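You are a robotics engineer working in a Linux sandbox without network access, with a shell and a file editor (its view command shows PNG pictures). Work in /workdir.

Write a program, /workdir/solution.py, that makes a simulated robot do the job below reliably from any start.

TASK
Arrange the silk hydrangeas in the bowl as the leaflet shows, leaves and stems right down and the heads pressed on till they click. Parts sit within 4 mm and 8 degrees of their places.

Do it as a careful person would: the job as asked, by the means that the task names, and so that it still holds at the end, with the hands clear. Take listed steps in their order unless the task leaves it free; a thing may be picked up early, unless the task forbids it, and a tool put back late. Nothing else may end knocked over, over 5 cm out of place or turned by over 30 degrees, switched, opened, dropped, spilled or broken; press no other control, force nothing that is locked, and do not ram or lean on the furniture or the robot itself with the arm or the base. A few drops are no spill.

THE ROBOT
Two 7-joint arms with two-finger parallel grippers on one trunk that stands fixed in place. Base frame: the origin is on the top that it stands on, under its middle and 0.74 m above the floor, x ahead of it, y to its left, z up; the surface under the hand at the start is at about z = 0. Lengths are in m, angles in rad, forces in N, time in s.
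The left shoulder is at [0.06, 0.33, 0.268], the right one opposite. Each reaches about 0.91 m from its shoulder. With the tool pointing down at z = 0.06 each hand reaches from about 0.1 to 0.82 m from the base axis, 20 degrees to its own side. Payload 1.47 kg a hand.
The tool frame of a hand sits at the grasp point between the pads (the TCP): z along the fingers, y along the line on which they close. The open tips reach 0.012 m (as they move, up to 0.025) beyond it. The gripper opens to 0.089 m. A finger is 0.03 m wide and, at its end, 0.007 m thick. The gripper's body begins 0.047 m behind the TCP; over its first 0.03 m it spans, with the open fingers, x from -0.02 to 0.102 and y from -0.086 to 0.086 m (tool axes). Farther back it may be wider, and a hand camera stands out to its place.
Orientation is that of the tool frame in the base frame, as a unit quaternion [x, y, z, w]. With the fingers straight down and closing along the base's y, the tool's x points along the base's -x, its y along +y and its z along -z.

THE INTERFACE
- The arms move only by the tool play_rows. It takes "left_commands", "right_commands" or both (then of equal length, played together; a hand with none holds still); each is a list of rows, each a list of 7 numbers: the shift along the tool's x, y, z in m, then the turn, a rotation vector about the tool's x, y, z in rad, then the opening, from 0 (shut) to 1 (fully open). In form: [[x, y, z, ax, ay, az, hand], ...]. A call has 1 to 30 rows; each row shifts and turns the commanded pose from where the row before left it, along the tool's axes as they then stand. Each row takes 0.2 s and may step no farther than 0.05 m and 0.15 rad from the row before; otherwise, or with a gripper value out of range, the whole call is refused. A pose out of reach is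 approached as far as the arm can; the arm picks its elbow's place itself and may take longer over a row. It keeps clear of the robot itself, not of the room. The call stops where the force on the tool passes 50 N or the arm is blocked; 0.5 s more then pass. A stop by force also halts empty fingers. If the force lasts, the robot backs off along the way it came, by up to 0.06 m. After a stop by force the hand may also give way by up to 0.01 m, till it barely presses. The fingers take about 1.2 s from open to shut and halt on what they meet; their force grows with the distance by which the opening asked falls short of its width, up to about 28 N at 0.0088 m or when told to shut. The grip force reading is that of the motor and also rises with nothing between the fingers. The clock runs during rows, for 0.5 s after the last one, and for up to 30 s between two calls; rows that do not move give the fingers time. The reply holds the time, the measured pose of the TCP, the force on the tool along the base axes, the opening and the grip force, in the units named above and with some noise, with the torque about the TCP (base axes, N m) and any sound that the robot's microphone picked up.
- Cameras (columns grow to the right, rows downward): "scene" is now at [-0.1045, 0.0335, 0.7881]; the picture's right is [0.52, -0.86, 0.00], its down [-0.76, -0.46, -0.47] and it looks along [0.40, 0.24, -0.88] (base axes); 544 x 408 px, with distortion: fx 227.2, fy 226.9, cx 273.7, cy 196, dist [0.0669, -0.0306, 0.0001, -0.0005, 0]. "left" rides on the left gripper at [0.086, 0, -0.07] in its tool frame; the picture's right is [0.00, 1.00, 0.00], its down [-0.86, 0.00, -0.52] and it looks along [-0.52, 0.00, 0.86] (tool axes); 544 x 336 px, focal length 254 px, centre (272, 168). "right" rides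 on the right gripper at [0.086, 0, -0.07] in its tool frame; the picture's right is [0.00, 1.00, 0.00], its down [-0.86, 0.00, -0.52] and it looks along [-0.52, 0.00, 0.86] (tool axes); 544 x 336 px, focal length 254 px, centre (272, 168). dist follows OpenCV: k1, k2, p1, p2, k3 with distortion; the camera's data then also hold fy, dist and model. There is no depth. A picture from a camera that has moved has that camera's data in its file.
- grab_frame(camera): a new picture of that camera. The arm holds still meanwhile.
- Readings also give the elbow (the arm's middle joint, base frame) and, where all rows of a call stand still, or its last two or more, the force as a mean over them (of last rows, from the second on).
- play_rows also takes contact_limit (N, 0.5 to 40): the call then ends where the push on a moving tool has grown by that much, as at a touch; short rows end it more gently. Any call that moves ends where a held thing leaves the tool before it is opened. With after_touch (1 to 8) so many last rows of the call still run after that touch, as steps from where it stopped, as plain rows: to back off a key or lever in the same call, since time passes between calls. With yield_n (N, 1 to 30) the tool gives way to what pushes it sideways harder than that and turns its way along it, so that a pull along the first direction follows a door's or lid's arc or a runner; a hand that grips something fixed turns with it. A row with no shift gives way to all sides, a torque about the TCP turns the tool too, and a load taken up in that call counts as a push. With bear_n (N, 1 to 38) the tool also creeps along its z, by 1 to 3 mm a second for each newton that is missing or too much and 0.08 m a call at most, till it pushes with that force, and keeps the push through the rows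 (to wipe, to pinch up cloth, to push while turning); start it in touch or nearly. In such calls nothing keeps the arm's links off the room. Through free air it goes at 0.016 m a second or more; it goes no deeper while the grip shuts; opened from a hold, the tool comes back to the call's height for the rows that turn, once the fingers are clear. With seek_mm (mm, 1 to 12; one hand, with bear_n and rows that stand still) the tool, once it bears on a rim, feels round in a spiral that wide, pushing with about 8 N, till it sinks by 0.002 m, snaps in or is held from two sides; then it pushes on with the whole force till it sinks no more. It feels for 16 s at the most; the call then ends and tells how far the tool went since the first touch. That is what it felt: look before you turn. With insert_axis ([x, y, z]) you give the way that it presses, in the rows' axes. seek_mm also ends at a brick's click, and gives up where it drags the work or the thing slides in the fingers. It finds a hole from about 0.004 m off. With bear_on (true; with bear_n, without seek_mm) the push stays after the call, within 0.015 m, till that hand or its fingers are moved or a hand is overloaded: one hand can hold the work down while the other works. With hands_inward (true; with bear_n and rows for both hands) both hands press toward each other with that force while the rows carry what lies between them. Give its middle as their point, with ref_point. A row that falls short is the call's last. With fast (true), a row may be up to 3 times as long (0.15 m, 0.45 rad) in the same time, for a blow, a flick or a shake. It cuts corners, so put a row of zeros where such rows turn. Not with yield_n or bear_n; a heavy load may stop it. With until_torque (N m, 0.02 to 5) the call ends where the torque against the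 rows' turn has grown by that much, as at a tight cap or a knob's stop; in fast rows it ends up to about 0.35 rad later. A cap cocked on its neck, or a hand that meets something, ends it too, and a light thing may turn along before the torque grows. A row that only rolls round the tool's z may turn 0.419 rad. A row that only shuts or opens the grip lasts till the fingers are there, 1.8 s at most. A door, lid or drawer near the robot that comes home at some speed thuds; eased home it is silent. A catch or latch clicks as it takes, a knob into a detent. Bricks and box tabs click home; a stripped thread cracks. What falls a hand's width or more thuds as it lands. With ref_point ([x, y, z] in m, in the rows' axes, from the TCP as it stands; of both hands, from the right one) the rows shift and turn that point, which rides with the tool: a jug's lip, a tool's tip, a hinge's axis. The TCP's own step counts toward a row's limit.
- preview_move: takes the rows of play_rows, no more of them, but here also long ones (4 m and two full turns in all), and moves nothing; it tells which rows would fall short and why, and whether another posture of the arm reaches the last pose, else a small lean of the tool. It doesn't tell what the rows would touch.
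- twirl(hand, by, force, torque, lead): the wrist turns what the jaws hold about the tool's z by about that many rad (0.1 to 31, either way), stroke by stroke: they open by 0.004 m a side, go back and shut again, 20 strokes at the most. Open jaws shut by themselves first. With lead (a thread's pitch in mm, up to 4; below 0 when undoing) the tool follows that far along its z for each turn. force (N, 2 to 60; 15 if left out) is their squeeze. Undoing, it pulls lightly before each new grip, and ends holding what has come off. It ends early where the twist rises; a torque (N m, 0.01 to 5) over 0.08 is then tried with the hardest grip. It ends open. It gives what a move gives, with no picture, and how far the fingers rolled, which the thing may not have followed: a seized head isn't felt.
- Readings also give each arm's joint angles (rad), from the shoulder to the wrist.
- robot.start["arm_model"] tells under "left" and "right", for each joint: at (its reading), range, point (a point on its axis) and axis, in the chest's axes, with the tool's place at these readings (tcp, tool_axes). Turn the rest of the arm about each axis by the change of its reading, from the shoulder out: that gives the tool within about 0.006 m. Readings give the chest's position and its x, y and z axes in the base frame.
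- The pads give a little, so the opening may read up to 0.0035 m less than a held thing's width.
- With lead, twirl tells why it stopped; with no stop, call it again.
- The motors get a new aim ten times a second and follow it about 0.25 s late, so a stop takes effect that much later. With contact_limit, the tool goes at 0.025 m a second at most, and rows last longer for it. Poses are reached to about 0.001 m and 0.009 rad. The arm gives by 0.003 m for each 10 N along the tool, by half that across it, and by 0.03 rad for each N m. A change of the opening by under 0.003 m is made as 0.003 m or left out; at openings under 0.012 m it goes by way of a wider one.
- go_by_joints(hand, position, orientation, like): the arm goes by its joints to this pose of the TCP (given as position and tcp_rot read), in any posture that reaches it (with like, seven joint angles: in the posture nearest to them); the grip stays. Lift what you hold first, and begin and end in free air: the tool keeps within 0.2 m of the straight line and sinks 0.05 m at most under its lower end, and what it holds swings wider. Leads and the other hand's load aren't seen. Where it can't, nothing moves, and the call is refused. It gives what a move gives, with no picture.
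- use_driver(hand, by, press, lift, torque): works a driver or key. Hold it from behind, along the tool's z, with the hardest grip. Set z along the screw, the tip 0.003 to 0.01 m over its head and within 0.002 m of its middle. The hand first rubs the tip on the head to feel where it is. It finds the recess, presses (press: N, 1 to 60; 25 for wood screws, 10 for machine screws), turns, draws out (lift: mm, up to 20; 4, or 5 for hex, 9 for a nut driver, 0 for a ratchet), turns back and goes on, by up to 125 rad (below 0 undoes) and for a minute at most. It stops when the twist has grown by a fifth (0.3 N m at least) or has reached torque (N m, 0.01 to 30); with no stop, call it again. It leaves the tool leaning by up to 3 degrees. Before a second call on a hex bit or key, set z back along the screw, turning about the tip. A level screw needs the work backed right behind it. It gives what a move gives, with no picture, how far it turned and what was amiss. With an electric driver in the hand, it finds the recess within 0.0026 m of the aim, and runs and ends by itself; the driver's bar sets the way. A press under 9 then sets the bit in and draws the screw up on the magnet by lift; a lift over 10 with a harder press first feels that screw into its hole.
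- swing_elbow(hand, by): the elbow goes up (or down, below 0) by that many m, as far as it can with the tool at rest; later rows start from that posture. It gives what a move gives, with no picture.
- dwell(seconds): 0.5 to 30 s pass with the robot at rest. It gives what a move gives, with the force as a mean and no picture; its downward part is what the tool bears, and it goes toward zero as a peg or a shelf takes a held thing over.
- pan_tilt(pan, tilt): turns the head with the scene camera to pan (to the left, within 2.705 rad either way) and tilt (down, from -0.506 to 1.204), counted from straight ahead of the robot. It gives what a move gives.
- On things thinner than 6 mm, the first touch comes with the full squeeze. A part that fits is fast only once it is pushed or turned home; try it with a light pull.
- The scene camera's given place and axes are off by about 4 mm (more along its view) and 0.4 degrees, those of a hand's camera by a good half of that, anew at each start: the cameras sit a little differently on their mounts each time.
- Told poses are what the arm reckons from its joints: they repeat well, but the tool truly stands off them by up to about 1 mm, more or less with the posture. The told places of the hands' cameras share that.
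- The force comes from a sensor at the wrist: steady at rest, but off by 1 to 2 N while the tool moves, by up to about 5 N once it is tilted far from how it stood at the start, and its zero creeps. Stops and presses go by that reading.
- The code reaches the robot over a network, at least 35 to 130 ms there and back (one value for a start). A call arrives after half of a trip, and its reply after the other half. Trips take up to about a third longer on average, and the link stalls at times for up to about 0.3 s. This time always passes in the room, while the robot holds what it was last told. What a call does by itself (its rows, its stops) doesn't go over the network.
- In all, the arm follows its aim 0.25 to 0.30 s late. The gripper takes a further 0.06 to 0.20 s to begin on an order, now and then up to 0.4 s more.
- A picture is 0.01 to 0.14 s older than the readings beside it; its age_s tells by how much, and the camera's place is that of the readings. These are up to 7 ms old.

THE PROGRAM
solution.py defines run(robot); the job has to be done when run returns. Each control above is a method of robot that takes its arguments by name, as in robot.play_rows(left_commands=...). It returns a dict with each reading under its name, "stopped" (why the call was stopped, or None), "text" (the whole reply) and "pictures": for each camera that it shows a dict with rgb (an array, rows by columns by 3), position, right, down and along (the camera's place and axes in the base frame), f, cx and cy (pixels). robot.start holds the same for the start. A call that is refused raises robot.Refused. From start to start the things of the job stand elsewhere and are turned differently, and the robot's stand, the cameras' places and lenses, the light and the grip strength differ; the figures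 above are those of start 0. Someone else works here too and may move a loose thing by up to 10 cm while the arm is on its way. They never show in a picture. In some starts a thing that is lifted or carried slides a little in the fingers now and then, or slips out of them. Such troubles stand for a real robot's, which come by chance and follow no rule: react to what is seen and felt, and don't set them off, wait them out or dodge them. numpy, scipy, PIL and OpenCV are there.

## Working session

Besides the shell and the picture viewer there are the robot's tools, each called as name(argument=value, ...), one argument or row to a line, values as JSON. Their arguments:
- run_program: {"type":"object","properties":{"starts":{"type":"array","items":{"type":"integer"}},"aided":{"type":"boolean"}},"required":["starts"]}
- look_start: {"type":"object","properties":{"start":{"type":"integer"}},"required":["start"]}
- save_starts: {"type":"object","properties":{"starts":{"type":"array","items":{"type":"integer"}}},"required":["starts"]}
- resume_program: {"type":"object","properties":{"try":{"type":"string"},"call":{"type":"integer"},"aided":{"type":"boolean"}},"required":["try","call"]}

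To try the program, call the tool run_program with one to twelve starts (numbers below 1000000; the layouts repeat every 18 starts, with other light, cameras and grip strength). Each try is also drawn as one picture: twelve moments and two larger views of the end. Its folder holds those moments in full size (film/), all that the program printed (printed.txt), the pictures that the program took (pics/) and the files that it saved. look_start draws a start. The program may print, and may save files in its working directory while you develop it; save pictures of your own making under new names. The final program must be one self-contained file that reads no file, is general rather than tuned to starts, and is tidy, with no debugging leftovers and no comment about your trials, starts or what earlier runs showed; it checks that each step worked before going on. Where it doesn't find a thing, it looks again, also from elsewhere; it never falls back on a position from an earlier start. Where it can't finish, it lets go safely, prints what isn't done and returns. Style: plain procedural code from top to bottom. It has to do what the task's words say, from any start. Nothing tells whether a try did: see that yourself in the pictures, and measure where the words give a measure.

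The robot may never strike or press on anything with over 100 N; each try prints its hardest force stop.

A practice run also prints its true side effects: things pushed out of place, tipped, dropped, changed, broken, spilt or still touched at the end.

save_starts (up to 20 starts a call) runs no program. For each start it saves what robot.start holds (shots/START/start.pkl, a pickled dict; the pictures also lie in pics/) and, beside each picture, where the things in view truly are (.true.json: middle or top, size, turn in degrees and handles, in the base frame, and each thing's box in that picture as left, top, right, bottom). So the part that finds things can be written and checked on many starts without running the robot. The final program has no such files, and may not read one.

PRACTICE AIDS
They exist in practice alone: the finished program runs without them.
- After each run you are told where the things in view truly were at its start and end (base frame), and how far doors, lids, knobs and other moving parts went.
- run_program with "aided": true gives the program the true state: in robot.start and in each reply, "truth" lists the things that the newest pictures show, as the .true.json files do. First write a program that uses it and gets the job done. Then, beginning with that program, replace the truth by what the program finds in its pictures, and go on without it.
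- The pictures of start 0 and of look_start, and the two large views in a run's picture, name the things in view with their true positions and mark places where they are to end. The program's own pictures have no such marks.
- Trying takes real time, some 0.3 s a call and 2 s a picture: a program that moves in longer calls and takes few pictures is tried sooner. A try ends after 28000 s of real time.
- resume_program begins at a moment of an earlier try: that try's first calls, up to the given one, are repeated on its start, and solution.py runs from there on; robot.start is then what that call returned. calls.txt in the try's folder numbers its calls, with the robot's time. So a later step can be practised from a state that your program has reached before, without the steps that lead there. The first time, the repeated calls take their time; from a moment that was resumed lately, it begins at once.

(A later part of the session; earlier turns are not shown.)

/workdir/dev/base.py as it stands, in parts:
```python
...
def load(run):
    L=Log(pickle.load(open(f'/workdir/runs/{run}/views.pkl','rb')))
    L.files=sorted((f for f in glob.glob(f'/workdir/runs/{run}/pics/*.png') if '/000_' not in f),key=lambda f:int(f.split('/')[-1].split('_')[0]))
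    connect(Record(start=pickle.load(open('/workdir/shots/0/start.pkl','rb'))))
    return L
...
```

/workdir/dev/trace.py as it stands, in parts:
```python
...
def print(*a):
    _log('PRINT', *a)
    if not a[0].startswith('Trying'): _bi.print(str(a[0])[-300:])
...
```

```bash
cd /workdir; cat src/g_table.py src/h_handling.py
```

```text
# ---------------------------------------------------------------- what is where

table = Record()  # the bowl's pose, its seats, the loose parts known, and where picks failed or parts were lost


def leaflet_stages():
    """The seats in the leaflet's order: what goes there, its pose in the bowl, and how deep it goes in."""
    def seats(shape, places, height, depth):
        return [Record(shape=shape, place=place @ shift(z=height * MM), depth=depth * MM, part=None) for place in places]

    far, far_left, near_left, nearest, near_right, far_right = HOLES[1:]
    return [seats(LEAF, [SLOTS[index] for index in (2, 3, 1, 4, 0, 5)], -20, 20),
            seats(LONG_STEM, HOLES[:1], -27.5, 27.5),
            seats(SHORT_STEM, HOLES[1:], -27.5, 27.5),
            seats(WHITE_HEAD, [nearest, far_left, far_right], 29.5, 12),
            seats(BLUE_HEAD, [far, near_left, near_right], 29.5, 12),
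            seats(PINK_HEAD, HOLES[:1], 65.5, 12)]


def seated_parts():
    return [seat.part for seat in table.seats if seat.part]


def obstacles(but=None):
    """Points on the bowl and on all parts that stand somewhere."""
    bowl = [ring(60, radius, 0) for radius in (20, 40, 55, 70)] + [ring(90, 86, z) for z in (3, -10, -25)] + [ring(60, 70, -45)]
    return np.vstack([apply(table.bowl, np.vstack(bowl))] + [surface(part) for part in table.loose + seated_parts() if part is not but])


def look_round(hand, centre, distance, bearings):
    """Pictures of centre from several sides; the bearings count from the way that the arm points."""
    open_wide(hand)
    azimuth = heading(centre - np.array(rig.model[hand]['point'][0]))
    poses = [raised(hand, viewpoint(centre, distance, azimuth + bearing, 58)) for bearing in bearings]
    stops = [(solve_arm(hand, pose), pose) for pose in poses]
    stops = sorted(((angles[6], pose) for angles, pose in stops if angles is not None), key=lambda stop: stop[0],
                   reverse=rig.reply[hand + '_joint angles'][6] > 0)
    views = []
    for _, pose in stops:
        with suppress(Blocked):
            travel(hand, pose, room=0.26 if hand == 'left' else 0.36)
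            views.append(look(hand))
    return views


def find_bowl():
    """Find the empty bowl and use it to learn how the hands' cameras sit."""
    for hand, y in (('left', 0.3), ('right', 0.0), ('left', 0.55), ('right', -0.3)):
        bowl, match = find_foam(look_round(hand, np.array([0.35, y, 0.05]), 0.36, [295]))
        if match < 0.5:
            continue
        left = look_round('left', bowl[:3, 3], 0.23, (295, 200, 100))
        right = look_round('right', bowl[:3, 3], 0.23, (250, 160, 70))
        bowl, match = find_foam(right + left)
        if match < 0.6 or len(right) < 2 or len(left) < 2:
            continue
        balance_colours(right[0], bowl)
        balance_colours(left[0], bowl)
        table.bowl, support = calibrate(right + left, turn_to_holes(right + left, bowl))
        if support > 0.6:
            return
    raise Trouble('the bowl was not found')


def survey(centre):
    """Look at a stretch of the table from all sides and list anew the loose parts that lie there."""
    hand = 'right' if centre[1] < 0.15 else 'left'
    views = look_round(hand, np.r_[centre[:2], 0.04], 0.31, (45, 135, 225, 315))
    if len(views) < 2:
        return
    table.loose = [part for part in table.loose
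                   if abs(apply(part.pose, part.shape.middle) - centre)[:2].max() > SURVEY_RADIUS - 0.04]
    for shape in (LEAF, LONG_STEM, SHORT_STEM, PINK_HEAD, BLUE_HEAD, WHITE_HEAD):
        missing = sum(seat.shape is shape and not seat.part for seat in table.seats) - len(loose(shape))
        if missing > 0:
            table.loose += find_parts(views, shape, missing, table.loose + seated_parts(), table.bowl, centre)


def loose(shape):
    return [part for part in table.loose if part.shape is shape]


def search(shape):
    """Survey the places where parts were lost, then the likeliest others until a loose part of this shape is known."""
    while table.lost_at:
        survey(table.lost_at.pop())
    offsets = [(0.06, -0.32), (0.04, 0.3), (0.03, 0), (0.15, -0.4), (-0.08, -0.3), (0.15, 0.1), (-0.08, 0.4), (0.15, 0.45), (0.05, -0.6)]
    if shape.kind == 'head':
        offsets[:2] = offsets[1::-1]
    while not loose(shape):
        if not offsets:
            raise GiveUp(f'no loose {shape.name} was found')
        survey(table.bowl[:3, 3] + (*offsets.pop(0), 0))


# ---------------------------------------------------------------- handling one part

def holder():
    return next((hand for hand in OTHER if rig.load[hand]), None)


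def square_up(part):
    """Spin a round part's frame about its axis until x points ahead or, where it lies, up."""
    if part.shape.kind != 'leaf':
        way = (0, 0, 1) if 45 < lean(part.pose) < 135 else (1, 0, 0)
        part.pose = part.pose @ turn('z', heading(part.pose[:3, :3].T @ way))


def pick_pose(part, grasp, skew):
    """The tool's pose for a grasp; with a skew, the closing fingers turn the part into line."""
    return part.pose @ grasp.hold @ grasp.pinch @ turn('x', skew) @ inverse(grasp.pinch)


def choose_goal(seat, grasp, hold):
    """How best to seat a part that the left hand holds so: the part's pose in the seat and a cost, or None."""
    points, options = obstacles(), []
    for spin in (0,) if seat.shape is LEAF else range(0, 360, 15):
        goal = table.bowl @ seat.place @ turn('z', spin)
        pose = goal @ hold
        room = clearance(pose, grasp.opening, points)
        if room > 1 * MM and lean(pose, (0, 0, -1)) < 26:
            options.append((max(0, 8 - room / MM) / 4 + angle_between(pose[:3, 0], (1, 0, 0)) / 180, goal))
    for cost, goal in sorted(options, key=lambda option: option[0]):
        angles = solve_arm('left', goal @ hold)
        if angles is not None:
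            return Record(pose=goal, cost=cost + 8 * max(0, angles[3] - 3))
    return None


def choose_pick(seat):
    """The easiest way to pick up a loose part for this seat, or None."""
    shape, options = seat.shape, []
    for part in loose(shape):
        square_up(part)
        for grasp, skew in product(GRASPS[shape.name], (0, -10, 10, -20, 20) if shape is LEAF else (0,)):
            pose = pick_pose(part, grasp, skew)
            tilt = lean(pose, (0, 0, -1))
            if tilt < 50:
                cost = grasp.cost + tilt / 20 + abs(skew) / 15 + angle_between(pose[:3, 0], (1, 0, 0)) / 180 - pose[1, 3] / 4
                cost += 2 * sum(near(pose, failed, 15 * MM, 15) for failed in table.failed_picks)
                routes = [('left', 0)] if grasp.final else [('right', 2.5), ('left', 6)]
                options += [(cost + detour, Record(hand=hand, part=part, grasp=grasp, skew=skew)) for hand, detour in routes]
    best, least = None, np.inf
    for cost, option in sorted(options, key=lambda pair: pair[0]):
        if cost >= least:
            break
        hand, part, grasp = option.hand, option.part, option.grasp
        pose, points = pick_pose(part, grasp, option.skew), obstacles(but=part)
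        room = min(clearance(pose @ shift(z=-back), grasp.opening, points) for back in (0, 0.03, 0.06, 0.1))
        height = hand_points(pose, grasp.opening)[:, 2].min() - max(0, surface(part)[:, 2].min())
        cost += max(0, 6 - room / MM) / 3 + max(0, 25 - height / MM) / 15
        if cost >= least or min(room, height) < -2 * MM or hand == 'right' and not leaves_room(shape, grasp):
            continue
        if grasp.final and shape is LEAF:
            goal = choose_goal(seat, grasp, grasp.hold)
            cost += goal.cost if goal else 8
        if cost < least and all(solve_arm(hand, way) is not None for way in (pose, raised(hand, pose @ shift(z=-0.15)))):
            best, least = option, cost
    return best


def forget(part, place):
    table.loose = [other for other in table.loose if other is not part]
    table.lost_at.append(place)


def close_on(hand, grasp):
    """Shut the fingers. Returns whether they hold something of the grasp's width."""
    set_opening(hand, 0)
    return -4 * MM < width(hand) - grasp.width < 3.5 * MM


def pick_up(seat):
    shape = seat.shape
    search(shape)
    option = choose_pick(seat)
    if option is None:
        forget(loose(shape)[0], apply(loose(shape)[0].pose, shape.middle))
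        raise Trouble(f'there is no way to take the {shape.name}')
    hand, part, grasp = option.hand, option.part, option.grasp
    place = apply(part.pose, shape.middle)
    rig.opening[hand] = grasp.opening
    travel(hand, pick_pose(part, grasp, option.skew) @ shift(z=-0.15))
    view = look(hand)
    seen, support = refit(shape, part.pose, [view], 3, 3)
    if support < 0.35 or np.linalg.norm(apply(seen, shape.middle) - place) > 4 * MM:
        forget(part, place)
        raise Trouble(f'the {shape.name} is no longer where it was')
    part.pose = refit(shape, part.pose, part.views + [view], 3, 3)[0]
    square_up(part)
    target = pick_pose(part, grasp, option.skew)
    if play(hand, [target @ shift(z=-0.035)]) and not play(hand, [target], contact_limit=5):
        play(hand, [tool(hand) @ shift(z=-1 * MM)])
    if not (near(tool(hand), target, 5 * MM, 3) and close_on(hand, grasp)):
        table.failed_picks.append(target)
        forget(part, place)
        release(hand, grasp.opening)
        raise Trouble(f'the {shape.name} was not gripped')
    table.loose = [other for other in table.loose if other is not part]
    rig.load[hand], part.grasp, part.hold = part, grasp, grasp.hold
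    draw_back(hand, (8, 18, 32))


def draw_back(hand, steps):
    """Back away along the fingers, by these distances in mm, and rise."""
    path = [rig.aim[hand] @ shift(z=-back * MM) for back in steps]
    play(hand, path + [raised(hand, path[-1])])


def release(hand, opening):
    rig.load[hand] = None
    set_opening(hand, opening)
    draw_back(hand, (15, 50))


def tie_to_finger(view, hand):
    """Correct a view of the other hand by where it shows that hand's nearer finger."""
    pose, edges = rig.lens[hand].offset @ tool(hand), finger_edges(width(hand))
    nearer = edges[edges[:, 0, 1] * apply(inverse(pose), camera(view)[:3, 3])[1] > 0]
    seen, support = fit([('dark', nearer)], pose, [view], (1.5, 0.1, 1.5, 0.1, 0.3, 0.1), reaches=(4, 2, 2))
    if support > 0.3:
        view.tool = pose @ inverse(seen) @ view.tool


def fit_hold(hand, views, pivots=(0,)):
    """The tool's pose in the frame of the part that it holds, which may have slid or pivoted; and the support."""
    part, pose = rig.load[hand], rig.lens[hand].offset @ tool(hand)
    pinch, results = pose @ part.grasp.pinch, []
    for pivot in pivots:
        guess = pinch @ turn('y', pivot) @ inverse(pinch) @ pose @ inverse(part.hold)
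        seen, support = fit(part.shape.pieces, guess, views, (3, 0.4, 3, 1.5, 5, 1.5), pinch, (10, 6, 3, 2, 2))
        results.append((support - abs(pivot) / 600, inverse(seen) @ pose))
    support, hold = max(results, key=lambda result: result[0])
    return hold, support


def look_at_load(hand, pivots=(0,)):
    """Measure the hold with both hands' cameras, as the hands stand."""
    side = look(OTHER[hand])
    tie_to_finger(side, hand)
    return fit_hold(hand, [side, look(hand)], pivots)


def inspect(hand, pose):
    """Hold the part at that pose of the tool, and measure with the other hand's camera how it sits in the fingers."""
    part, other = rig.load[hand], OTHER[hand]
    travel(hand, pose)
    open_wide(other)
    spot = np.r_[(pose @ inverse(part.hold))[:2, 3], SAFE_HEIGHT - 0.035]
    for bearing in (90, 125, 70) if abs(pose[1, 1]) > 0.6 else (125, 70, 100):
        try:
            travel(other, viewpoint(spot, 0.23, bearing * SIDE[hand], 10), room=0)
        except Blocked:
            continue
        hold, support = look_at_load(hand, range(-70, 71, 10))
        if support > 0.4:
            part.hold = hold
            return
    if width(hand) < 3 * MM and part.grasp.width < 3 * MM:
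        lose(hand)
    set_down(hand)
    raise Trouble(f'the {part.shape.name} in the {hand} hand could not be made out')


def set_down(hand):
    """Lay what the hand holds on a free spot beside the bowl."""
    spots = [table.bowl[:3, 3] + (x, y, 0) for x in (0.14, -0.03) for y in (-0.2, -0.3, 0.2 * SIDE[hand] ** 2)]
    spot = max(spots, key=lambda spot: np.linalg.norm(obstacles()[:, :2] - spot[:2], axis=1).min())
    travel(hand, frame((*spot[:2], 0.16)) @ turn('z', 180) @ DOWN)
    play(hand, [shift(z=-0.13) @ rig.aim[hand]], contact_limit=4)
    release(hand, FULL_OPENING)
    table.lost_at.append(spot)


def hand_over(giver, seat):
    """Pass the part to the other hand: to the left one in a final grasp, to the right one so as to allow that."""
    part, taker = rig.load[giver], OTHER[giver]
    options = [(hands_apart(part.hold, part.grasp.opening, grasp.hold, grasp.opening), grasp)
               for grasp in GRASPS[part.shape.name] if grasp.final == (taker == 'left')]
    for room, grasp in sorted(options, key=lambda option: option[1].cost - min(option[0] / MM, 15) / 4):
        place = None
        if room > 4 * MM and (choose_goal(seat, grasp, grasp.hold) if grasp.final else leaves_room(part.shape, grasp)):
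            place = meeting_place({giver: part.hold, taker: grasp.hold})
        if place is not None:
            break
    else:
        set_down(giver)
        raise Trouble(f'the {part.shape.name} cannot be passed on as it is held')
    rig.opening[taker] = grasp.opening
    travel(taker, shift(y=0.12 * SIDE[taker]) @ place @ grasp.hold, room=0.3)
    travel(giver, place @ part.hold, room=0)
    play(taker, [place @ grasp.hold @ shift(z=-0.08)])
    planned = part.hold
    part.hold, support = fit_hold(giver, [look(taker), look(giver)], range(-60, 61, 10))
    target = tool(giver) @ inverse(part.hold) @ grasp.hold
    if support < 0.35 or not near(planned, part.hold, 12 * MM, 12):
        raise Trouble(f'the {part.shape.name} shifted in the {giver} hand')
    if not (play(taker, [target @ shift(z=-0.035)]) and play(taker, [target], contact_limit=5) and close_on(taker, grasp)):
        release(taker, grasp.opening)
        raise Trouble(f'the {taker} hand missed the {part.shape.name}')
    release(giver, part.grasp.opening + 4 * MM)
    rig.load[taker], part.grasp, part.hold = part, grasp, grasp.hold


def sink(target, force):
    """Lower the left hand until it meets that force. Returns how far above target it stands and whether it clicked."""
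    play('left', [shift(z=-(2 + 0.3 * force) * MM) @ target], step=4 * MM, contact_limit=force)
    return tool('left')[2, 3] - target[2, 3], 'heard: snap' in rig.reply['text']


def put_in(seat, goal):
    part = rig.load['left']
    target = goal @ part.hold
    hover = shift(z=seat.depth + 7 * MM) @ target
    travel('left', shift(z=5 * MM) @ hover, room=0)
    hold, support = look_at_load('left')
    if support > 0.45 and not near(inverse(hold), inverse(part.hold), 2.5 * MM, 3.5):
        raise Trouble(f'the {part.shape.name} shifted in the fingers')
    for _ in range(3):
        play('left', [hover])
        if np.linalg.norm((tool('left') - hover)[:2, 3]) < 0.7 * MM:
            break
        rig.aim['left'] = tool('left')
    high, clicked = sink(target, 7)
    if seat.shape.kind == 'head':
        for force in (20, 32):
            if high < 7 * MM and not clicked:
                high, clicked = sink(target, force)
    if not clicked and abs(high) > 2.2 * MM:
        play('left', [shift(z=rise * MM) @ rig.aim['left'] for rise in (8, 18, 35)])
        raise Trouble(f'the {part.shape.name} stopped {high / MM:.0f} mm above its seat')
    release('left', part.grasp.opening)
    seat.part, part.pose = part, goal
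    refit(part.shape, goal, [look('right'), look('left')], 1.5, 3)
```

```bash
cd /workdir; cat src/i_job.py dev/trace.py dev/build.sh dev/ed.py dev/base.py dev/u1.py; nproc
```

```text
# ---------------------------------------------------------------- the job

def fill(seat):
    """Get a part into this seat, going on from wherever the last attempt ended."""
    for _ in range(12):
        try:
            if not holder():
                pick_up(seat)
            hand = holder()
            part = rig.load[hand]
            goal = hand == 'left' and part.grasp.final and choose_goal(seat, part.grasp, part.hold)
            if goal:
                inspect(hand, shift(z=SAFE_HEIGHT - goal.pose[2, 3]) @ goal.pose @ part.hold)
                goal = choose_goal(seat, part.grasp, part.hold)
            else:
                inspect(hand, shift(0.36, 0.1 * SIDE[hand], SAFE_HEIGHT + 0.04) @ turn('z', 205) @ DOWN)
            if goal:
                put_in(seat, goal.pose)
                return
            hand_over(hand, seat)
        except Trouble as trouble:
            print(f'Trying again: {trouble}.')
    raise GiveUp(f'a {seat.shape.name} could not be seated')


def withdraw():
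    """Put down what is still held and take both hands well clear."""
    if holder():
        set_down(holder())
    for hand in OTHER:
        play(hand, [raised(hand, rig.aim[hand])])
        make_way(hand, table.bowl, 0.3)


def run(robot):
    connect(robot)
    stages = leaflet_stages()
    table.seats = sum(stages, [])
    table.bowl, table.loose, table.lost_at, table.failed_picks = shift(0.3), [], [], []
    try:
        find_bowl()
        for stage in stages:
            for seat in stage:
                fill(seat)
            look_round('left', table.bowl[:3, 3], 0.27, (120, 240)) if stage[0].shape.name in ('leaf','short stem','pink head') else 0
    except (Trouble, GiveUp) as reason:
        print(f'Giving up: {reason}.')
    try:
        withdraw()
    except Trouble as trouble:
        print(f'Could not withdraw: {trouble}.')
    undone = [seat.shape.name for seat in table.seats if not seat.part]
    print('Not in place: ' + ', '.join(undone) + '.' if undone else 'The arrangement is complete.')


# ======== debug tracer (not part of the final program)
import sys as _sys, time as _time, pickle as _pickle, traceback as _tb, builtins as _bi, copy as _copy, os as _os
np.set_printoptions(precision=1, suppress=True, linewidth=220)
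_TMAX = 800
_LOG = open('out.txt', 'w', buffering=1); _V = []; _S = Record(truth=[], n=0)
def _log(*a): _LOG.write('%6.1f ' % rig.reply['t'] + ' '.join(str(x) for x in a) + '\n')
def print(*a):
    _log('PRINT', *a)
    if not a[0].startswith('Trying'): _bi.print(str(a[0])[-300:])
def _who(d=2): 
    f = _sys._getframe(d)
    while f.f_code.co_name in ('w', '<genexpr>', '<lambda>', '<listcomp>', 'refit', 'look_at_load'): f = f.f_back
    return f.f_code.co_name
def _d(a, b):
    s = untwist(inverse(a) @ b); return np.r_[s[:3] * 1000, np.degrees(s[3:])]
_CEN = {'leaf': (0.0447, 0, 0.0219), 'long stem': (0, 0, 0.0525), 'short stem': (0, 0, 0.0345)}
def _tr(shape, pose):
    c = apply(pose, _CEN.get(shape.name, (0, 0, 0.025)))
    T = [t for t in _S.truth if 'centre' in t and t['name'] != 'leaflet' and all(w in t['name'] for w in shape.name.split())]
    if not T: return ''
    t = min(T, key=lambda t: np.linalg.norm(t['centre'] - c))
    return 'ERR %s tilt %.1f/%s' % ((c - t['centre']) * 1000, lean(pose), t.get('tilt')) if np.linalg.norm(t['centre'] - c) < 0.03 else 'no truth'
def _wrap(name, after=None, before=None):
    f = globals()[name]
    def w(*a, **k):
        if before: before(*a, **k)
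        r = f(*a, **k)
        if after: after(r, *a, **k)
        return r
    globals()[name] = w
def look(hand):
    r = rig.robot.grab_frame(camera=hand); v = view_of(r['pictures'][hand], hand); _S.truth = r.get('truth') or []
    v.n = _S.n; _S.n += 1
    p = rig.load[holder()] if holder() else None
    _V.append(dict(view=Record(**{k: x for k, x in vars(v).items() if k != 'rgb'}), hand=hand, who=_who(), truth=_S.truth, t=rig.reply['t'],
                   reply={k: x for k, x in rig.reply.items() if k not in ('pictures', 'truth', 'arm_model')}, bowl=table.bowl,
                   load=p and (holder(), p.shape.name, p.hold, p.grasp), loose=[(q.shape.name, q.pose) for q in table.loose],
                   seated=[(s.shape.name, s.place, s.part.pose) for s in table.seats if s.part]))
    _pickle.dump(_V, open('views.pkl', 'wb'))
    return v
def _extra():
    return [l[:140] for l in rig.reply['text'].split('\n') if not l.startswith(('t:', 'left_', 'right_', 'chest', 'head pan')) and 'joints allow' not in l and 'as much as was asked' not in l]
def _play(r, hand, poses, **k):
    if not r and 'contact_limit' not in k or _extra() or (k.get('contact_limit') and not r and _who(3) != 'sink'):
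        _log('  play', _who(3), hand, r, k, _d(poses[-1], tool(hand)), np.array(rig.reply[hand + '_force']), _extra())
_wrap('play', _play)
_wrap('swing', lambda r, hand, t, g: (not r or _extra()) and _log('  swing', hand, r, _d(t, tool(hand)), _extra()))
_wrap('calibrate', lambda r, *a: _log('calibrate', r[0][:3, 3] * 1000, '%.2f' % heading(r[0][:3, 0]), '%.2f' % r[1], rig.lens['right'].offset[:3, 3] * 1000, rig.lens['left'].cast * 100, rig.lens['right'].cast * 100))
_wrap('find_foam', lambda r, v: _log('foam', r[1], r[0] is not None and r[0][:3, 3] * 1000))
_wrap('survey', before=lambda c: _log('survey', c * 1000, 'view', _S.n, 'cpu %.0f' % _time.process_time()))
_wrap('find_parts', lambda r, v, shape, count, *a: r and [_log('   found', shape.name, '%.2f' % p.support, apply(p.pose, shape.middle) * 1000, '%.0f' % lean(p.pose), _tr(shape, p.pose)) for p in r])
_wrap('choose_pick', lambda r, seat: _log('PICK', seat.shape.name, r and (r.hand, [g is r.grasp for g in GRASPS[seat.shape.name]].index(True), r.skew, (apply(r.part.pose, seat.shape.middle) * 1000).round().tolist(), 'tilt %.0f' % lean(pick_pose(r.part, r.grasp, r.skew), (0, 0, -1)))))
_wrap('refit', lambda r, shape, pose, views, *a: _who(3) != 'find_parts' and _log('   refit', _who(3), 'v%d' % views[-1].n, len(views), '%.2f' % r[1], _d(pose @ frame(shape.middle), r[0] @ frame(shape.middle)), _tr(shape, r[0])))
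_wrap('close_on', lambda r, hand, g: _log('   close', hand, r, '%.1f' % (width(hand) * 1000), rig.reply[hand + '_grip_force'], np.array(rig.reply[hand + '_force'])))
def _hold(r, hand, views, *a):
    p = rig.load[hand]
    _log('   hold', _who(3), 'v%d' % views[-1].n, len(views), '%.2f' % r[1], _d(inverse(p.hold), inverse(r[0])), _tr(p.shape, rig.lens[hand].offset @ tool(hand) @ inverse(r[0])))
_wrap('fit_hold', _hold)
_wrap('sink', lambda r, t, f: _log('   sink', f, 'high %.1f' % (r[0] * 1000), r[1], (tool('left') - t)[:2, 3] * 1000, np.array(rig.reply['left_force']), bool(rig.reply['stopped'])))
_wrap('hand_over', None, lambda g, s: _log('HANDOVER', g))
_wrap('put_in', before=lambda seat, goal: _log('  put_in', (seat.place[:3, 3] * 1000).round().tolist(), 'yaw %.0f' % heading(-(goal @ rig.load['left'].hold)[:3, 0])))
_wrap('set_down', before=lambda h: _log('SET_DOWN', h))
_run = run
class _Proxy:
    def __init__(self, robot): self._r = robot
    def __getattr__(self, n):
        f = getattr(self._r, n)
        if n not in ('go_by_joints', 'play_rows'): return f
        def g(**k):
            if rig.reply['t'] > _TMAX: raise SystemError('time')
            try: return f(**k)
            except self._r.Refused as e:
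                _log('  REFUSED', n, str(e)[:200]); raise
        return g
def run(robot):
    try: _run(_Proxy(robot))
    except Exception: print(_tb.format_exc())
    _log('END cpu %.0f' % _time.process_time())
#!/bin/bash
cd /workdir; cat src/[a-z]_*.py > solution.py; for f in "$@"; do cat dev/$f.py >> solution.py; done; python3 -m py_compile solution.py && python3 -m pyflakes solution.py 2>/dev/null; wc -l solution.py
def sub(p,a,b):
    s=open(p).read(); assert a in s,(p,a); open(p,'w').write(s.replace(a,b))
def between(p,a,b,new):
    s=open(p).read(); i=s.index(a); j=s.index(b,i) if b else len(s); open(p,'w').write(s[:i]+new+s[j:])
A,B,C,D,E_,F,G,H,I=['/workdir/src/'+n+'.py' for n in 'a_geometry b_shapes c_vision d_search e_arms f_grasps g_table h_handling i_job'.split()]
T='/workdir/dev/trace.py'
import pickle, sys, time, glob
for f in sorted(glob.glob('/workdir/src/[a-z]_*.py')): exec(compile(open(f).read(), f, 'exec'))
np.set_printoptions(precision=1, suppress=True, linewidth=170)
def stack(ims,cols):
    H=max(i.shape[0] for i in ims); W=max(i.shape[1] for i in ims)
    ims=[cv2.copyMakeBorder(i,0,H-i.shape[0]+3,0,W-i.shape[1]+3,0) for i in ims]
    while len(ims)%cols: ims.append(np.zeros_like(ims[0]))
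    return np.vstack([np.hstack(ims[i:i+cols]) for i in range(0,len(ims),cols)])
def draw(view, items, at=None, half=70, scale=3, reach=2, label=''):
    """items: (pieces, pose)"""
    if at is None: M=np.array([[-scale,0,scale*543],[0,-scale,scale*335]],float); size=(int(544*scale),int(336*scale))
    else:
        c=project(view,np.array(at)); M=np.array([[-scale,0,scale*(c[0]+half)],[0,-scale,scale*(c[1]+half)]],float); size=(int(2*half*scale),)*2
    im=cv2.warpAffine(view.rgb[...,::-1].copy(),M,size,flags=cv2.INTER_CUBIC)
    for pieces,pose in items:
      for colour,edges in pieces:
        pts,out,pix,found=find_edges(view,colour,edges,pose,reach)
        for a,b,f in zip(project(view,apply(pose,pts)),pix,found):
            a=M@np.r_[a,1]; b=M@np.r_[b,1]
            cv2.circle(im,tuple(np.round(a).astype(int)),1 if scale>1.6 else 0,(0,255,255) if f and np.hypot(*(a-b))<1.2*scale else (0,0,255),-1)
    cv2.putText(im,label,(2,14),0,0.5,(255,255,0))
    return im
def old(run):
    L=pickle.load(open(f'/workdir/runs/{run}/log.pkl','rb'))
    connect(Record(start=pickle.load(open('/workdir/shots/0/start.pkl','rb'))))
    L=[l for l in L if l['cam']!='scene']
    for l in L: rig.reply=l['read']; l['view']=view_of(l['pic'],l['cam'])
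    V=[l['view'] for l in L if l['tag']=='bowl']
    bowl,m=find_foam(V[:2])
    for v in (V[0],V[-1]): balance_colours(v,bowl)
    bowl=turn_to_holes(V,bowl)
    bowl,s=calibrate(V,bowl)
    return L,bowl,(m,s)
SHAPES={s.name:s for s in (LEAF,LONG_STEM,SHORT_STEM,WHITE_HEAD,BLUE_HEAD,PINK_HEAD)}
class Log(list):
    def view(self,n):
        l=self[n]; v=l['view']
        if not hasattr(v,'rgb'): v.rgb=cv2.imread(self.files[n])[...,::-1].copy()
        return v
    def at(self,n):
        l=self[n]; rig.reply=l['reply']; table.bowl=l['bowl']
        for m in self: rig.lens[m['hand']]=m['view'].lens
        rig.load={'left':None,'right':None}
        if l['load']:
            h,name,hold,g=l['load']; rig.load[h]=Record(shape=SHAPES[name],hold=hold,grasp=g)
        table.loose=[Record(shape=SHAPES[a],pose=p) for a,p in l['loose']]
        table.seats=[Record(shape=SHAPES[a],place=pl,part=Record(shape=SHAPES[a],pose=p)) for a,pl,p in l['seated']]; table.failed_picks=[]
        return self.view(n)
def load(run):
    L=Log(pickle.load(open(f'/workdir/runs/{run}/views.pkl','rb')))
    L.files=sorted((f for f in glob.glob(f'/workdir/runs/{run}/pics/*.png') if '/000_' not in f),key=lambda f:int(f.split('/')[-1].split('_')[0]))
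    connect(Record(start=pickle.load(open('/workdir/shots/0/start.pkl','rb'))))
    return L
CEN={'leaf': (0.0447, 0, 0.0219), 'long stem': (0, 0, 0.0525), 'short stem': (0, 0, 0.0345)}
def truth_of(l,shape,pose):
    c=apply(pose,CEN.get(shape.name,(0,0,0.025)))
    T=[t for t in l['truth'] if 'centre' in t and t['name']!='leaflet' and all(w in t['name'] for w in shape.name.split())]
    if not T: return None,None
    t=min(T,key=lambda t:np.linalg.norm(t['centre']-c)); return (c-t['centre'])*1000,t
def dd(a,b):
    s=untwist(inverse(a)@b); return np.r_[s[:3]*1000,np.degrees(s[3:])]
exec(open('/workdir/dev/base.py').read())
ims=[]
for a in sys.argv[1:]:
    if ':' in a: run,a=a.split(':'); L=load(run)
    n=int(a); v=L.at(n); h=holder(); p=rig.load[h]
    m=n+1 if L[n]['hand']!=h else n
    if L[n]['who'] in('inspect','put_in'):
        p.hold,s=fit_hold(h,[L.view(m-1),L.view(m)],(0,))
    pose=rig.lens[h].offset@tool(h)@inverse(p.hold)
    ims.append(draw(v,[(p.shape.pieces,pose)],apply(pose,p.shape.middle),half=110 if L[n]['hand']==h else 55,scale=2 if L[n]['hand']==h else 4,label='%d %.2f'%(n,s)))
cv2.imwrite('/workdir/dev/v.png',stack(ims,4))
2
```

```bash
cd /workdir; ls runs | tail -20; ls . dev; grep -n "head\|hold\|sink\|put_in" runs/012_start5/out.txt | sed -n '/white head/,$p' | cut -c1-200 | head -90
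```

```text
008_start2
008_start3
009_start0
009_start1
009_start2
009_start22
009_start23
009_start3
010_start1
010_start14
010_start2
010_start3
011_start1
011_start2
012_start0
012_start1
012_start2
012_start5
012_start7
012_start8
.:
__pycache__
dev
pics
runs
shots
solution.py
src
start0

dev:
base.py
build.sh
c004.pkl
calib0.py
e1.py
e2.py
e3.py
e4.py
e5.py
e6.py
ed.py
fitleaf.py
kin0.py
lib0.py
lib1.py
loose.pkl
m_left_0.png
m_left_1.png
m_right_0.png
m_right_1.png
m_scene_0.png
m_scene_1.png
mont.py
mv.py
ortho.py
ps.txt
t1.py
t2.py
t3.py
t4.py
t5.py
t6.py
t7.py
t8.py
t9.py
trace.py
u1.py
u2.py
u3.py
v.png
v2.png
x1.py
152: 458.3    found white head 0.53 [321.  662.   50.5] 0 no truth
153: 458.3    found white head 0.46 [321.5 504.1  50.9] 0 no truth
154: 458.3    found white head 0.47 [241.4 662.6  50.5] 0 ERR [-0.6 -0.4  1.5] tilt 0.0/0
155: 458.3 PICK white head ('left', 12, 0, [241.0, 663.0, 51.0], 'tilt 0')
159: 476.1    hold inspect v123 2 0.34 [ 0.6  0.  -0.6  0.   0.1 -0. ] ERR [0.4 0.4 0.3] tilt 0.3/1
160: 480.1    hold inspect v125 2 0.41 [-0.2 -0.1 -0.6 -0.2  3.5 -0. ] ERR [1.2 0.2 0.3] tilt 3.6/1
161: 480.1   put_in [-60.0, 0.0, 30.0] yaw -180
162: 481.9    hold put_in v127 2 0.48 [-1.2 -0.1  1.1 -0.3  1.1 -0. ] ERR [ 1.3 -0.   1.9] tilt 1.4/3
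163: 485.3    sink 7 high 4.0 False [ 0.6 -0.7] [-1.2  0.4  3.2] True
164: 487.1   play sink left False {'step': 0.004, 'contact_limit': 20} [  1.6   0.1 -10.2   0.2  -0.1  -0.1] [-1.6  0.9  3.3] ['heard: snap']
165: 487.1    sink 20 high 2.2 True [ 1.  -0.2] [-1.6  0.9  3.3] True
166: 489.7    refit put_in v129 2 0.29 [-0.3 -0.5  1.2 -0.   0.   0. ] ERR [ 0.9 -0.  -0.6] tilt 0.0/2
167: 489.7 PICK white head ('left', 12, 0, [321.0, 662.0, 50.0], 'tilt 0')
171: 505.9    hold inspect v132 2 0.35 [ 0.3  0.1 -0.2  0.1  5.4 -0. ] no truth
172: 509.8    hold inspect v134 2 0.46 [ 0.5 -0.1  0.9 -0.1  1.8  0. ] no truth
173: 509.8   put_in [30.0, 52.0, 30.0] yaw 180
174: 511.7    hold put_in v136 2 0.57 [-0.5 -0.1  0.  -0.2  2.1  0. ] no truth
175: 514.7    sink 7 high 4.7 False [0.6 0. ] [-1.1  0.1  2.7] True
176: 516.2   play sink left False {'step': 0.004, 'contact_limit': 20} [  4.   -0.2 -10.6   0.1   0.2   0.2] [-3.5 -1.4 21.8] ['heard: snap']
177: 516.2    sink 20 high 2.8 True [3.6 0.2] [-3.5 -1.4 21.8] False
179: 519.6    refit put_in v138 2 0.30 [ 0.7 -0.   0.7 -0.  -0.  -0. ] no truth
180: 519.6 PICK white head ('left', 12, 0, [322.0, 504.0, 51.0], 'tilt 0')
184: 537.2    hold inspect v141 2 0.37 [-0.1 -0.  -1.3  0.   1.2 -0. ] no truth
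185: 541.2    hold inspect v143 2 0.43 [-2.2  0.1 -1.4  0.2  6.6  0. ] no truth
186: 541.2   put_in [30.0, -52.0, 30.0] yaw -180
187: 543.1    hold put_in v145 2 0.57 [ 0.1 -0.1  0.3 -0.   0.2  0. ] no truth
188: 546.2    sink 7 high 5.6 False [ 0.3 -0.2] [-2.1  0.6  4.8] True
189: 547.7   play sink left False {'step': 0.004, 'contact_limit': 20} [ 4.4  0.8 -9.6 -0.2  0.7  0.4] [-2.5  3.  23.5] ['heard: snap']
190: 547.7    sink 20 high 2.0 True [ 3.3 -0.7] [-2.5  3.  23.5] False
192: 552.3    refit put_in v147 2 0.26 [-0.1 -0.3  1.2  0.  -0.  -0. ] no truth
193: 552.3 PICK blue head ('left', 12, 0, [400.0, 583.0, 50.0], 'tilt 0')
197: 568.5    hold inspect v150 2 0.71 [-0.9 -0.1  0.6  0.1  9.3 -0. ] ERR [-1.  -2.1  1.6] tilt 9.3/0
198: 568.5   put_in [60.0, 0.0, 30.0] yaw 90
199: 570.7    hold put_in v152 2 0.60 [ 0.4  0.   0.7  0.2  0.1 -0.1] ERR [-0.7 -1.7  2.5] tilt 0.1/9
200: 573.8    sink 7 high 7.3 False [2.  0.9] [-0.8  1.9  4. ] True
201: 575.0 PRINT Trying again: the blue head stopped 7 mm above its seat.
202: 579.4    hold inspect v154 2 0.66 [-0.  -0.1 -0.3 -0.2  0.1 -0. ] ERR [-0.4 -1.4  0.9] tilt 0.2/9
203: 579.4   put_in [60.0, 0.0, 30.0] yaw 90
204: 581.4    hold put_in v156 2 0.61 [ 0.7  0.   0.8  0.  -0.5 -0. ] ERR [ 0.5 -1.1  2.3] tilt 0.5/9
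205: 585.3    sink 7 high 6.9 False [1.5 0.5] [-0.7  1.9  3.8] True
206: 587.2    sink 20 high 5.1 False [2.9 1.8] [-2.6  2.4  7. ] True
207: 588.8    sink 32 high 1.9 False [5.1 0.6] [-7.2  3.3 31.8] False
209: 592.9    refit put_in v158 2 0.47 [ 0.2  0.   3.2  0.  -0.  -0. ] ERR [-1.8  0.3 -0.5] tilt 0.0/0
210: 592.9 PICK blue head ('left', 12, 0, [241.0, 583.0, 50.0], 'tilt 0')
214: 611.2    hold inspect v161 2 0.62 [-0.7 -0.   0.1 -0.1 -2.5  0. ] no truth
215: 611.2   put_in [-30.0, 52.0, 30.0] yaw -150
216: 613.1    hold put_in v163 2 0.50 [ 1.3  0.   1.5 -0.1  0.4 -0. ] no truth
217: 616.3    sink 7 high 3.2 False [1.7 0.3] [ 0.1 -0.2  2.1] True
218: 617.5   play sink left False {'step': 0.004, 'contact_limit': 20} [ 1.5  1.6 -9.6 -0.1  0.2  0.3] [-1.2 -0.1 19.8] ['heard: snap']
219: 617.5    sink 20 high 1.5 True [ 2.5 -0.5] [-1.2 -0.1 19.8] False
221: 620.9    refit put_in v165 2 0.40 [ 1.9 -0.7  2.  -0.  -0.   0. ] no truth
222: 620.9 PICK blue head ('left', 12, 0, [242.0, 504.0, 51.0], 'tilt 0')
226: 637.5    hold inspect v168 2 0.65 [-1.5  0.1 -1.6  0.1  6.1 -0.1] no truth
227: 637.5   put_in [-30.0, -52.0, 30.0] yaw 150
228: 639.6    hold put_in v170 2 0.66 [ 0.2 -0.1  0.7 -0.2  1.8 -0. ] no truth
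229: 642.7    sink 7 high 5.6 False [0.9 0.2] [-1.6  1.1  4.3] True
230: 644.1   play sink left False {'step': 0.004, 'contact_limit': 20} [ 4.1  0.1 -9.4  0.4  0.9  0.2] [-1.8  2.9 19.9] ['heard: snap']
231: 644.1    sink 20 high 1.8 True [ 2.6 -1.6] [-1.8  2.9 19.9] False
233: 647.9    refit put_in v172 2 0.44 [ 1.2  0.1  1.3  0.  -0.  -0. ] no truth
234: 647.9 PICK pink head ('left', 12, 0, [321.0, 583.0, 50.0], 'tilt 0')
238: 665.4    hold inspect v175 2 0.59 [ 1.5 -0.   0.8  0.2  0.3  0. ] ERR [0.7 0.3 1.8] tilt 0.4/1
239: 665.4   put_in [0.0, 0.0, 66.0] yaw 180
240: 667.2    hold put_in v177 2 0.59 [-0.2 -0.  -1.  -0.1  2.   0.1] ERR [0.9 0.3 0.2] tilt 2.2/1
241: 671.0    sink 7 high 4.9 False [ 0.2 -0. ] [0.  0.6 2.2] True
242: 672.7   play sink left False {'step': 0.004, 'contact_limit': 20} [  1.1   0.4 -11.7   0.2   0.3   0.1] [0.2 1.6 2.5] ['heard: snap']
243: 672.7    sink 20 high 3.7 True [ 1.  -0.3] [0.2 1.6 2.5] True
244: 675.1    refit put_in v179 2 0.59 [ 1.1 -0.8  1.8 -0.   0.   0. ] ERR [ 0.3 -0.4  0.1] tilt 0.0/0
```

```bash
cd /workdir; python3 dev/u1.py 012_start5:140 141 142 143 144 145 149 150 151 152 167 168 174 175 176 177
```

```text
(no output)
```

View /workdir/dev/v.png

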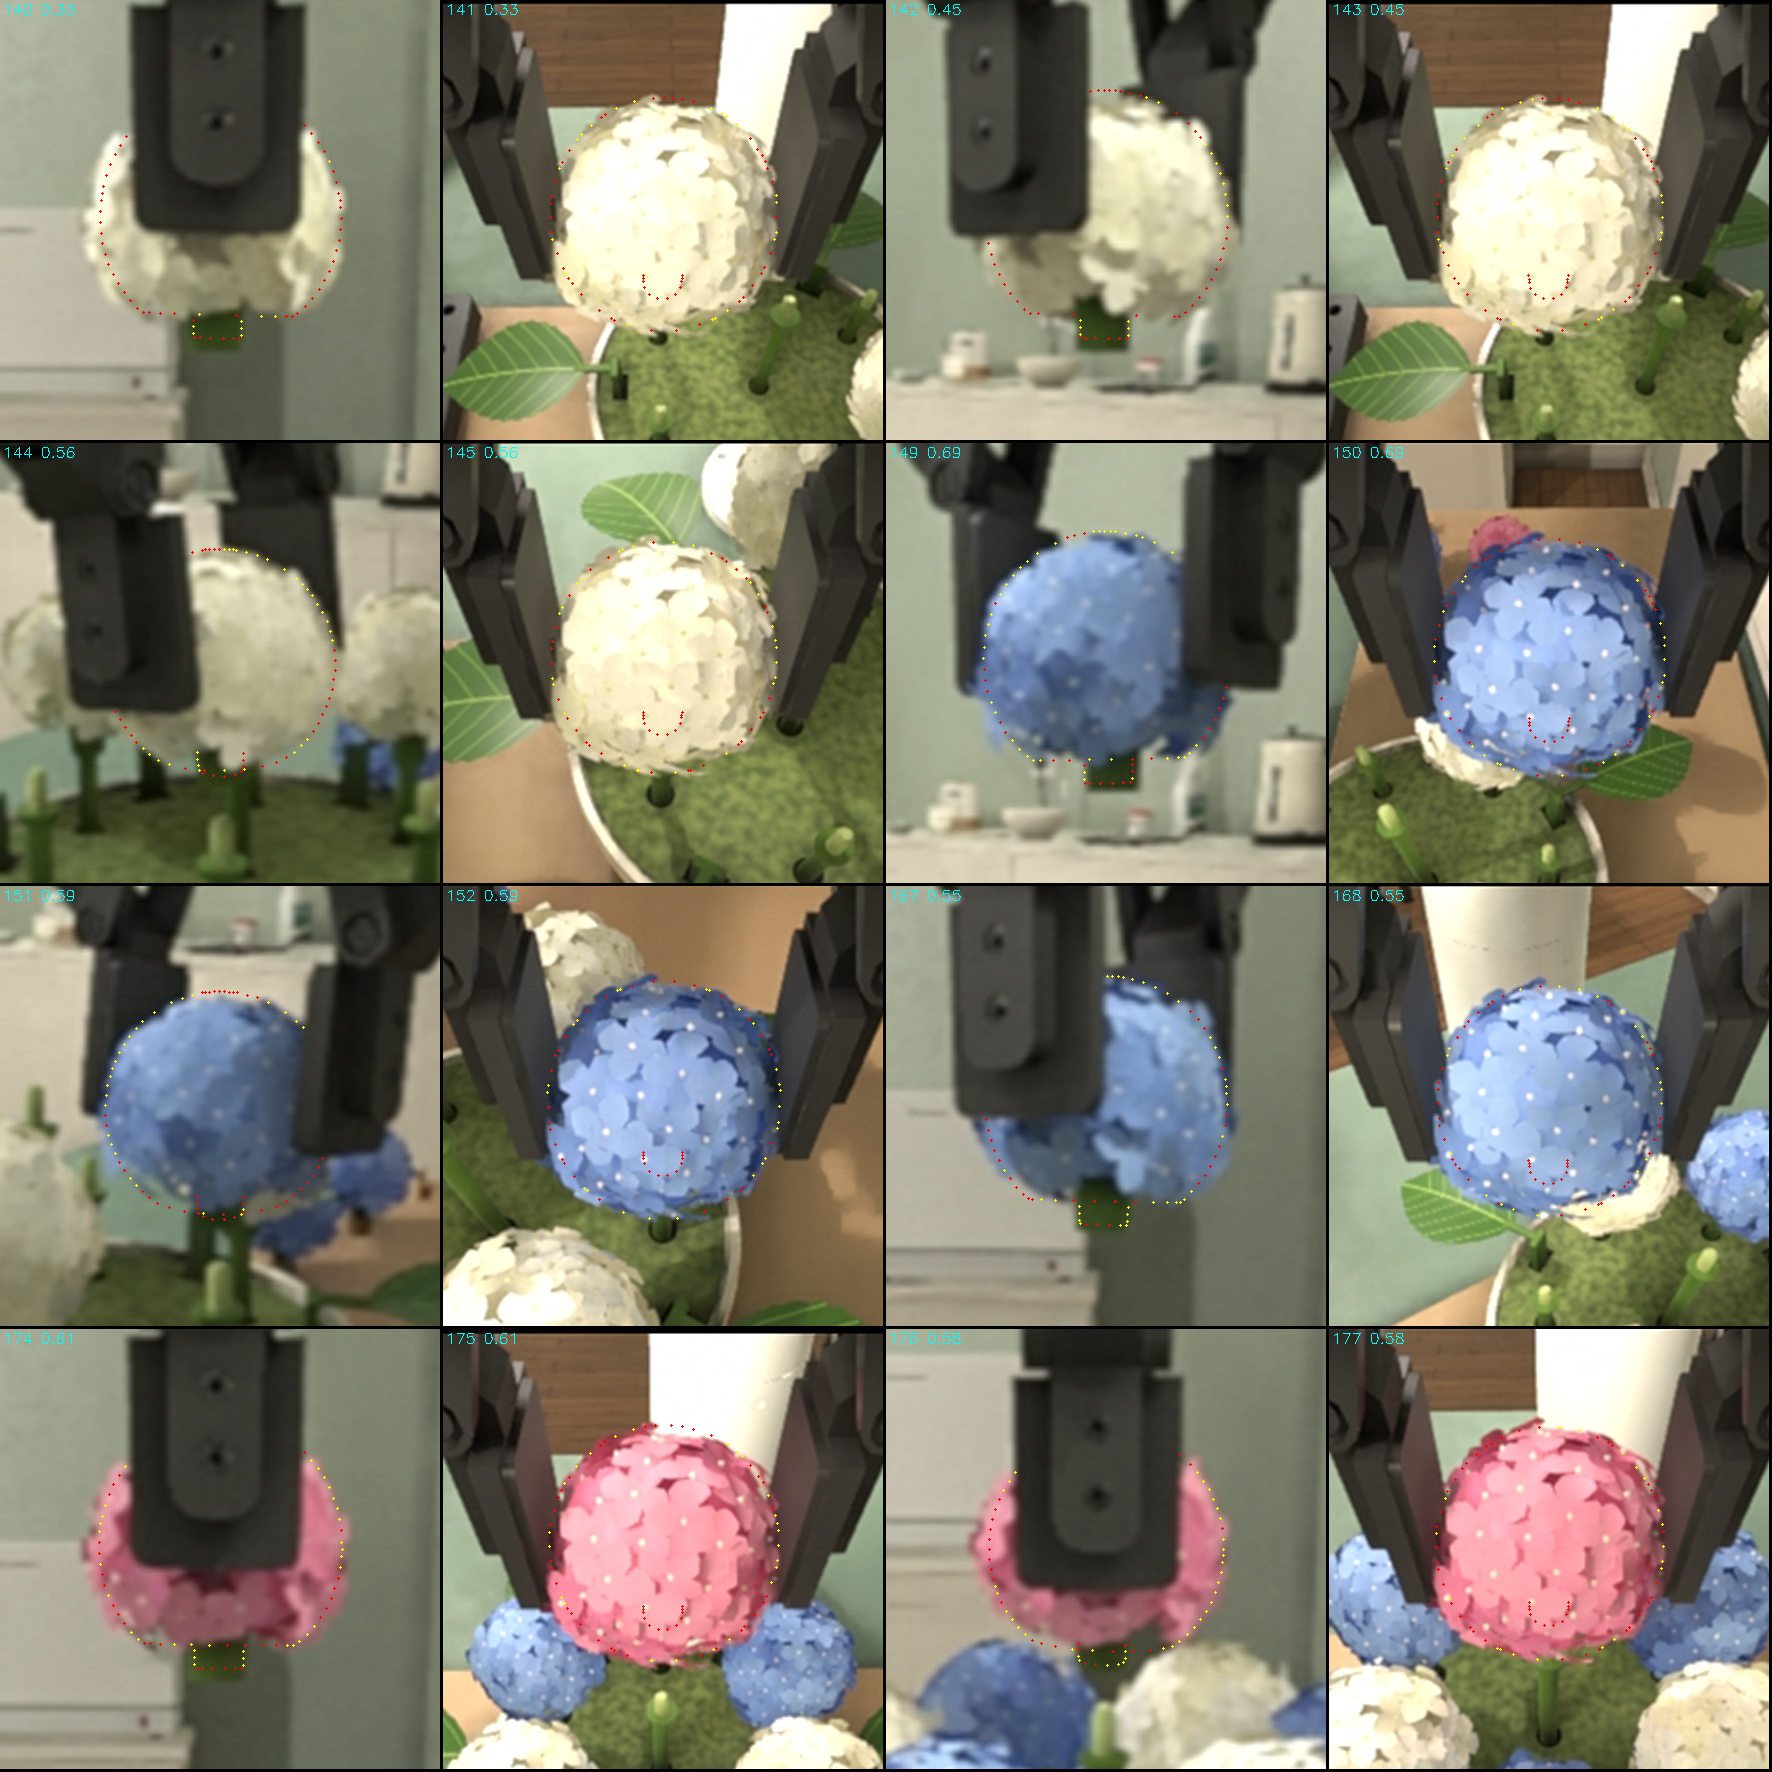

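```bash
cd /workdir; ls shots/3 shots/3/pics; python3 - <<'E'
import json,glob
for s in range(18):
    T=[]
    for f in sorted(glob.glob(f'shots/{s}/pics/*.true.json')):
        j=json.load(open(f)); T+= j if isinstance(j,list) else j.get('things',[])
    l=[t for t in T if 'leaflet' in t['name']]
    print(s, {k:v for k,v in l[0].items() if k!='box'} if l else None)
print(json.dumps(T[:3]))
E
```

```text
shots/3:
pics
start.pkl

shots/3/pics:
000_left.json
000_left.png
000_left.true.json
000_right.json
000_right.png
000_right.true.json
000_scene.json
000_scene.png
000_scene.true.json
0 None
1 None
2 None
3 None
4 None
5 None
6 None
7 None
8 None
9 None
10 {'name': 'leaflet', 'centre': [0.626, 0.335, 0.133], 'size': [0.42, 0.193, 0.265], 'yaw': -89.0, 'tilt': 0, 'foot_top_z': [0.0, 0.265]}
11 None
12 None
13 None
14 {'name': 'leaflet', 'centre': [0.632, 0.371, 0.133], 'size': [0.42, 0.193, 0.265], 'yaw': -90.0, 'tilt': 0, 'foot_top_z': [0.0, 0.265]}
15 None
16 None
17 {'name': 'leaflet', 'centre': [0.63, 0.348, 0.133], 'size': [0.42, 0.193, 0.265], 'yaw': -90.0, 'tilt': 0, 'foot_top_z': [0.0, 0.265]}
[{"name": "hydrangea leaf", "centre": [0.373, 0.032, 0.038], "size": [0.094, 0.054, 0.045], "yaw": -180.0, "tilt": 4, "foot_top_z": [0.012, 0.063]}, {"name": "hydrangea leaf", "centre": [0.485, -0.022, 0.023], "size": [0.094, 0.054, 0.045], "yaw": -90.0, "tilt": 16, "foot_top_z": [-0.011, 0.058]}, {"name": "hydrangea leaf", "centre": [0.373, -0.096, 0.038], "size": [0.094, 0.054, 0.045], "yaw": -180.0, "tilt": 4, "foot_top_z": [0.012, 0.063]}]
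```

```bash
cd /workdir; grep -n "SET_DOWN\|slipped\|PRINT" runs/012_start0/out.txt | cut -c1-150 | head -30; grep -n "slipped" -B6 -A12 runs/011_start*/out.txt | cut -c1-200 | head -50
```

```text
44: 125.1 PRINT Trying again: the leaf stopped 16 mm above its seat.
167: 535.9 SET_DOWN left
169: 549.1 PRINT Trying again: the white head in the left hand could not be made out.
178: 587.6 SET_DOWN left
180: 603.0 PRINT Trying again: the white head in the left hand could not be made out.
189: 638.1 SET_DOWN left
191: 651.5 PRINT Trying again: the white head in the left hand could not be made out.
205: 701.9 PRINT Trying again: the white head stopped 12 mm above its seat.
211: 718.3 PRINT Trying again: the white head stopped 12 mm above its seat.
217: 732.9 PRINT Trying again: the white head stopped 12 mm above its seat.
220: 741.9 SET_DOWN left
222: 755.3 PRINT Trying again: the white head in the left hand could not be made out.
233: 795.0 SET_DOWN left
235: 804.9 PRINT Traceback (most recent call last):
```

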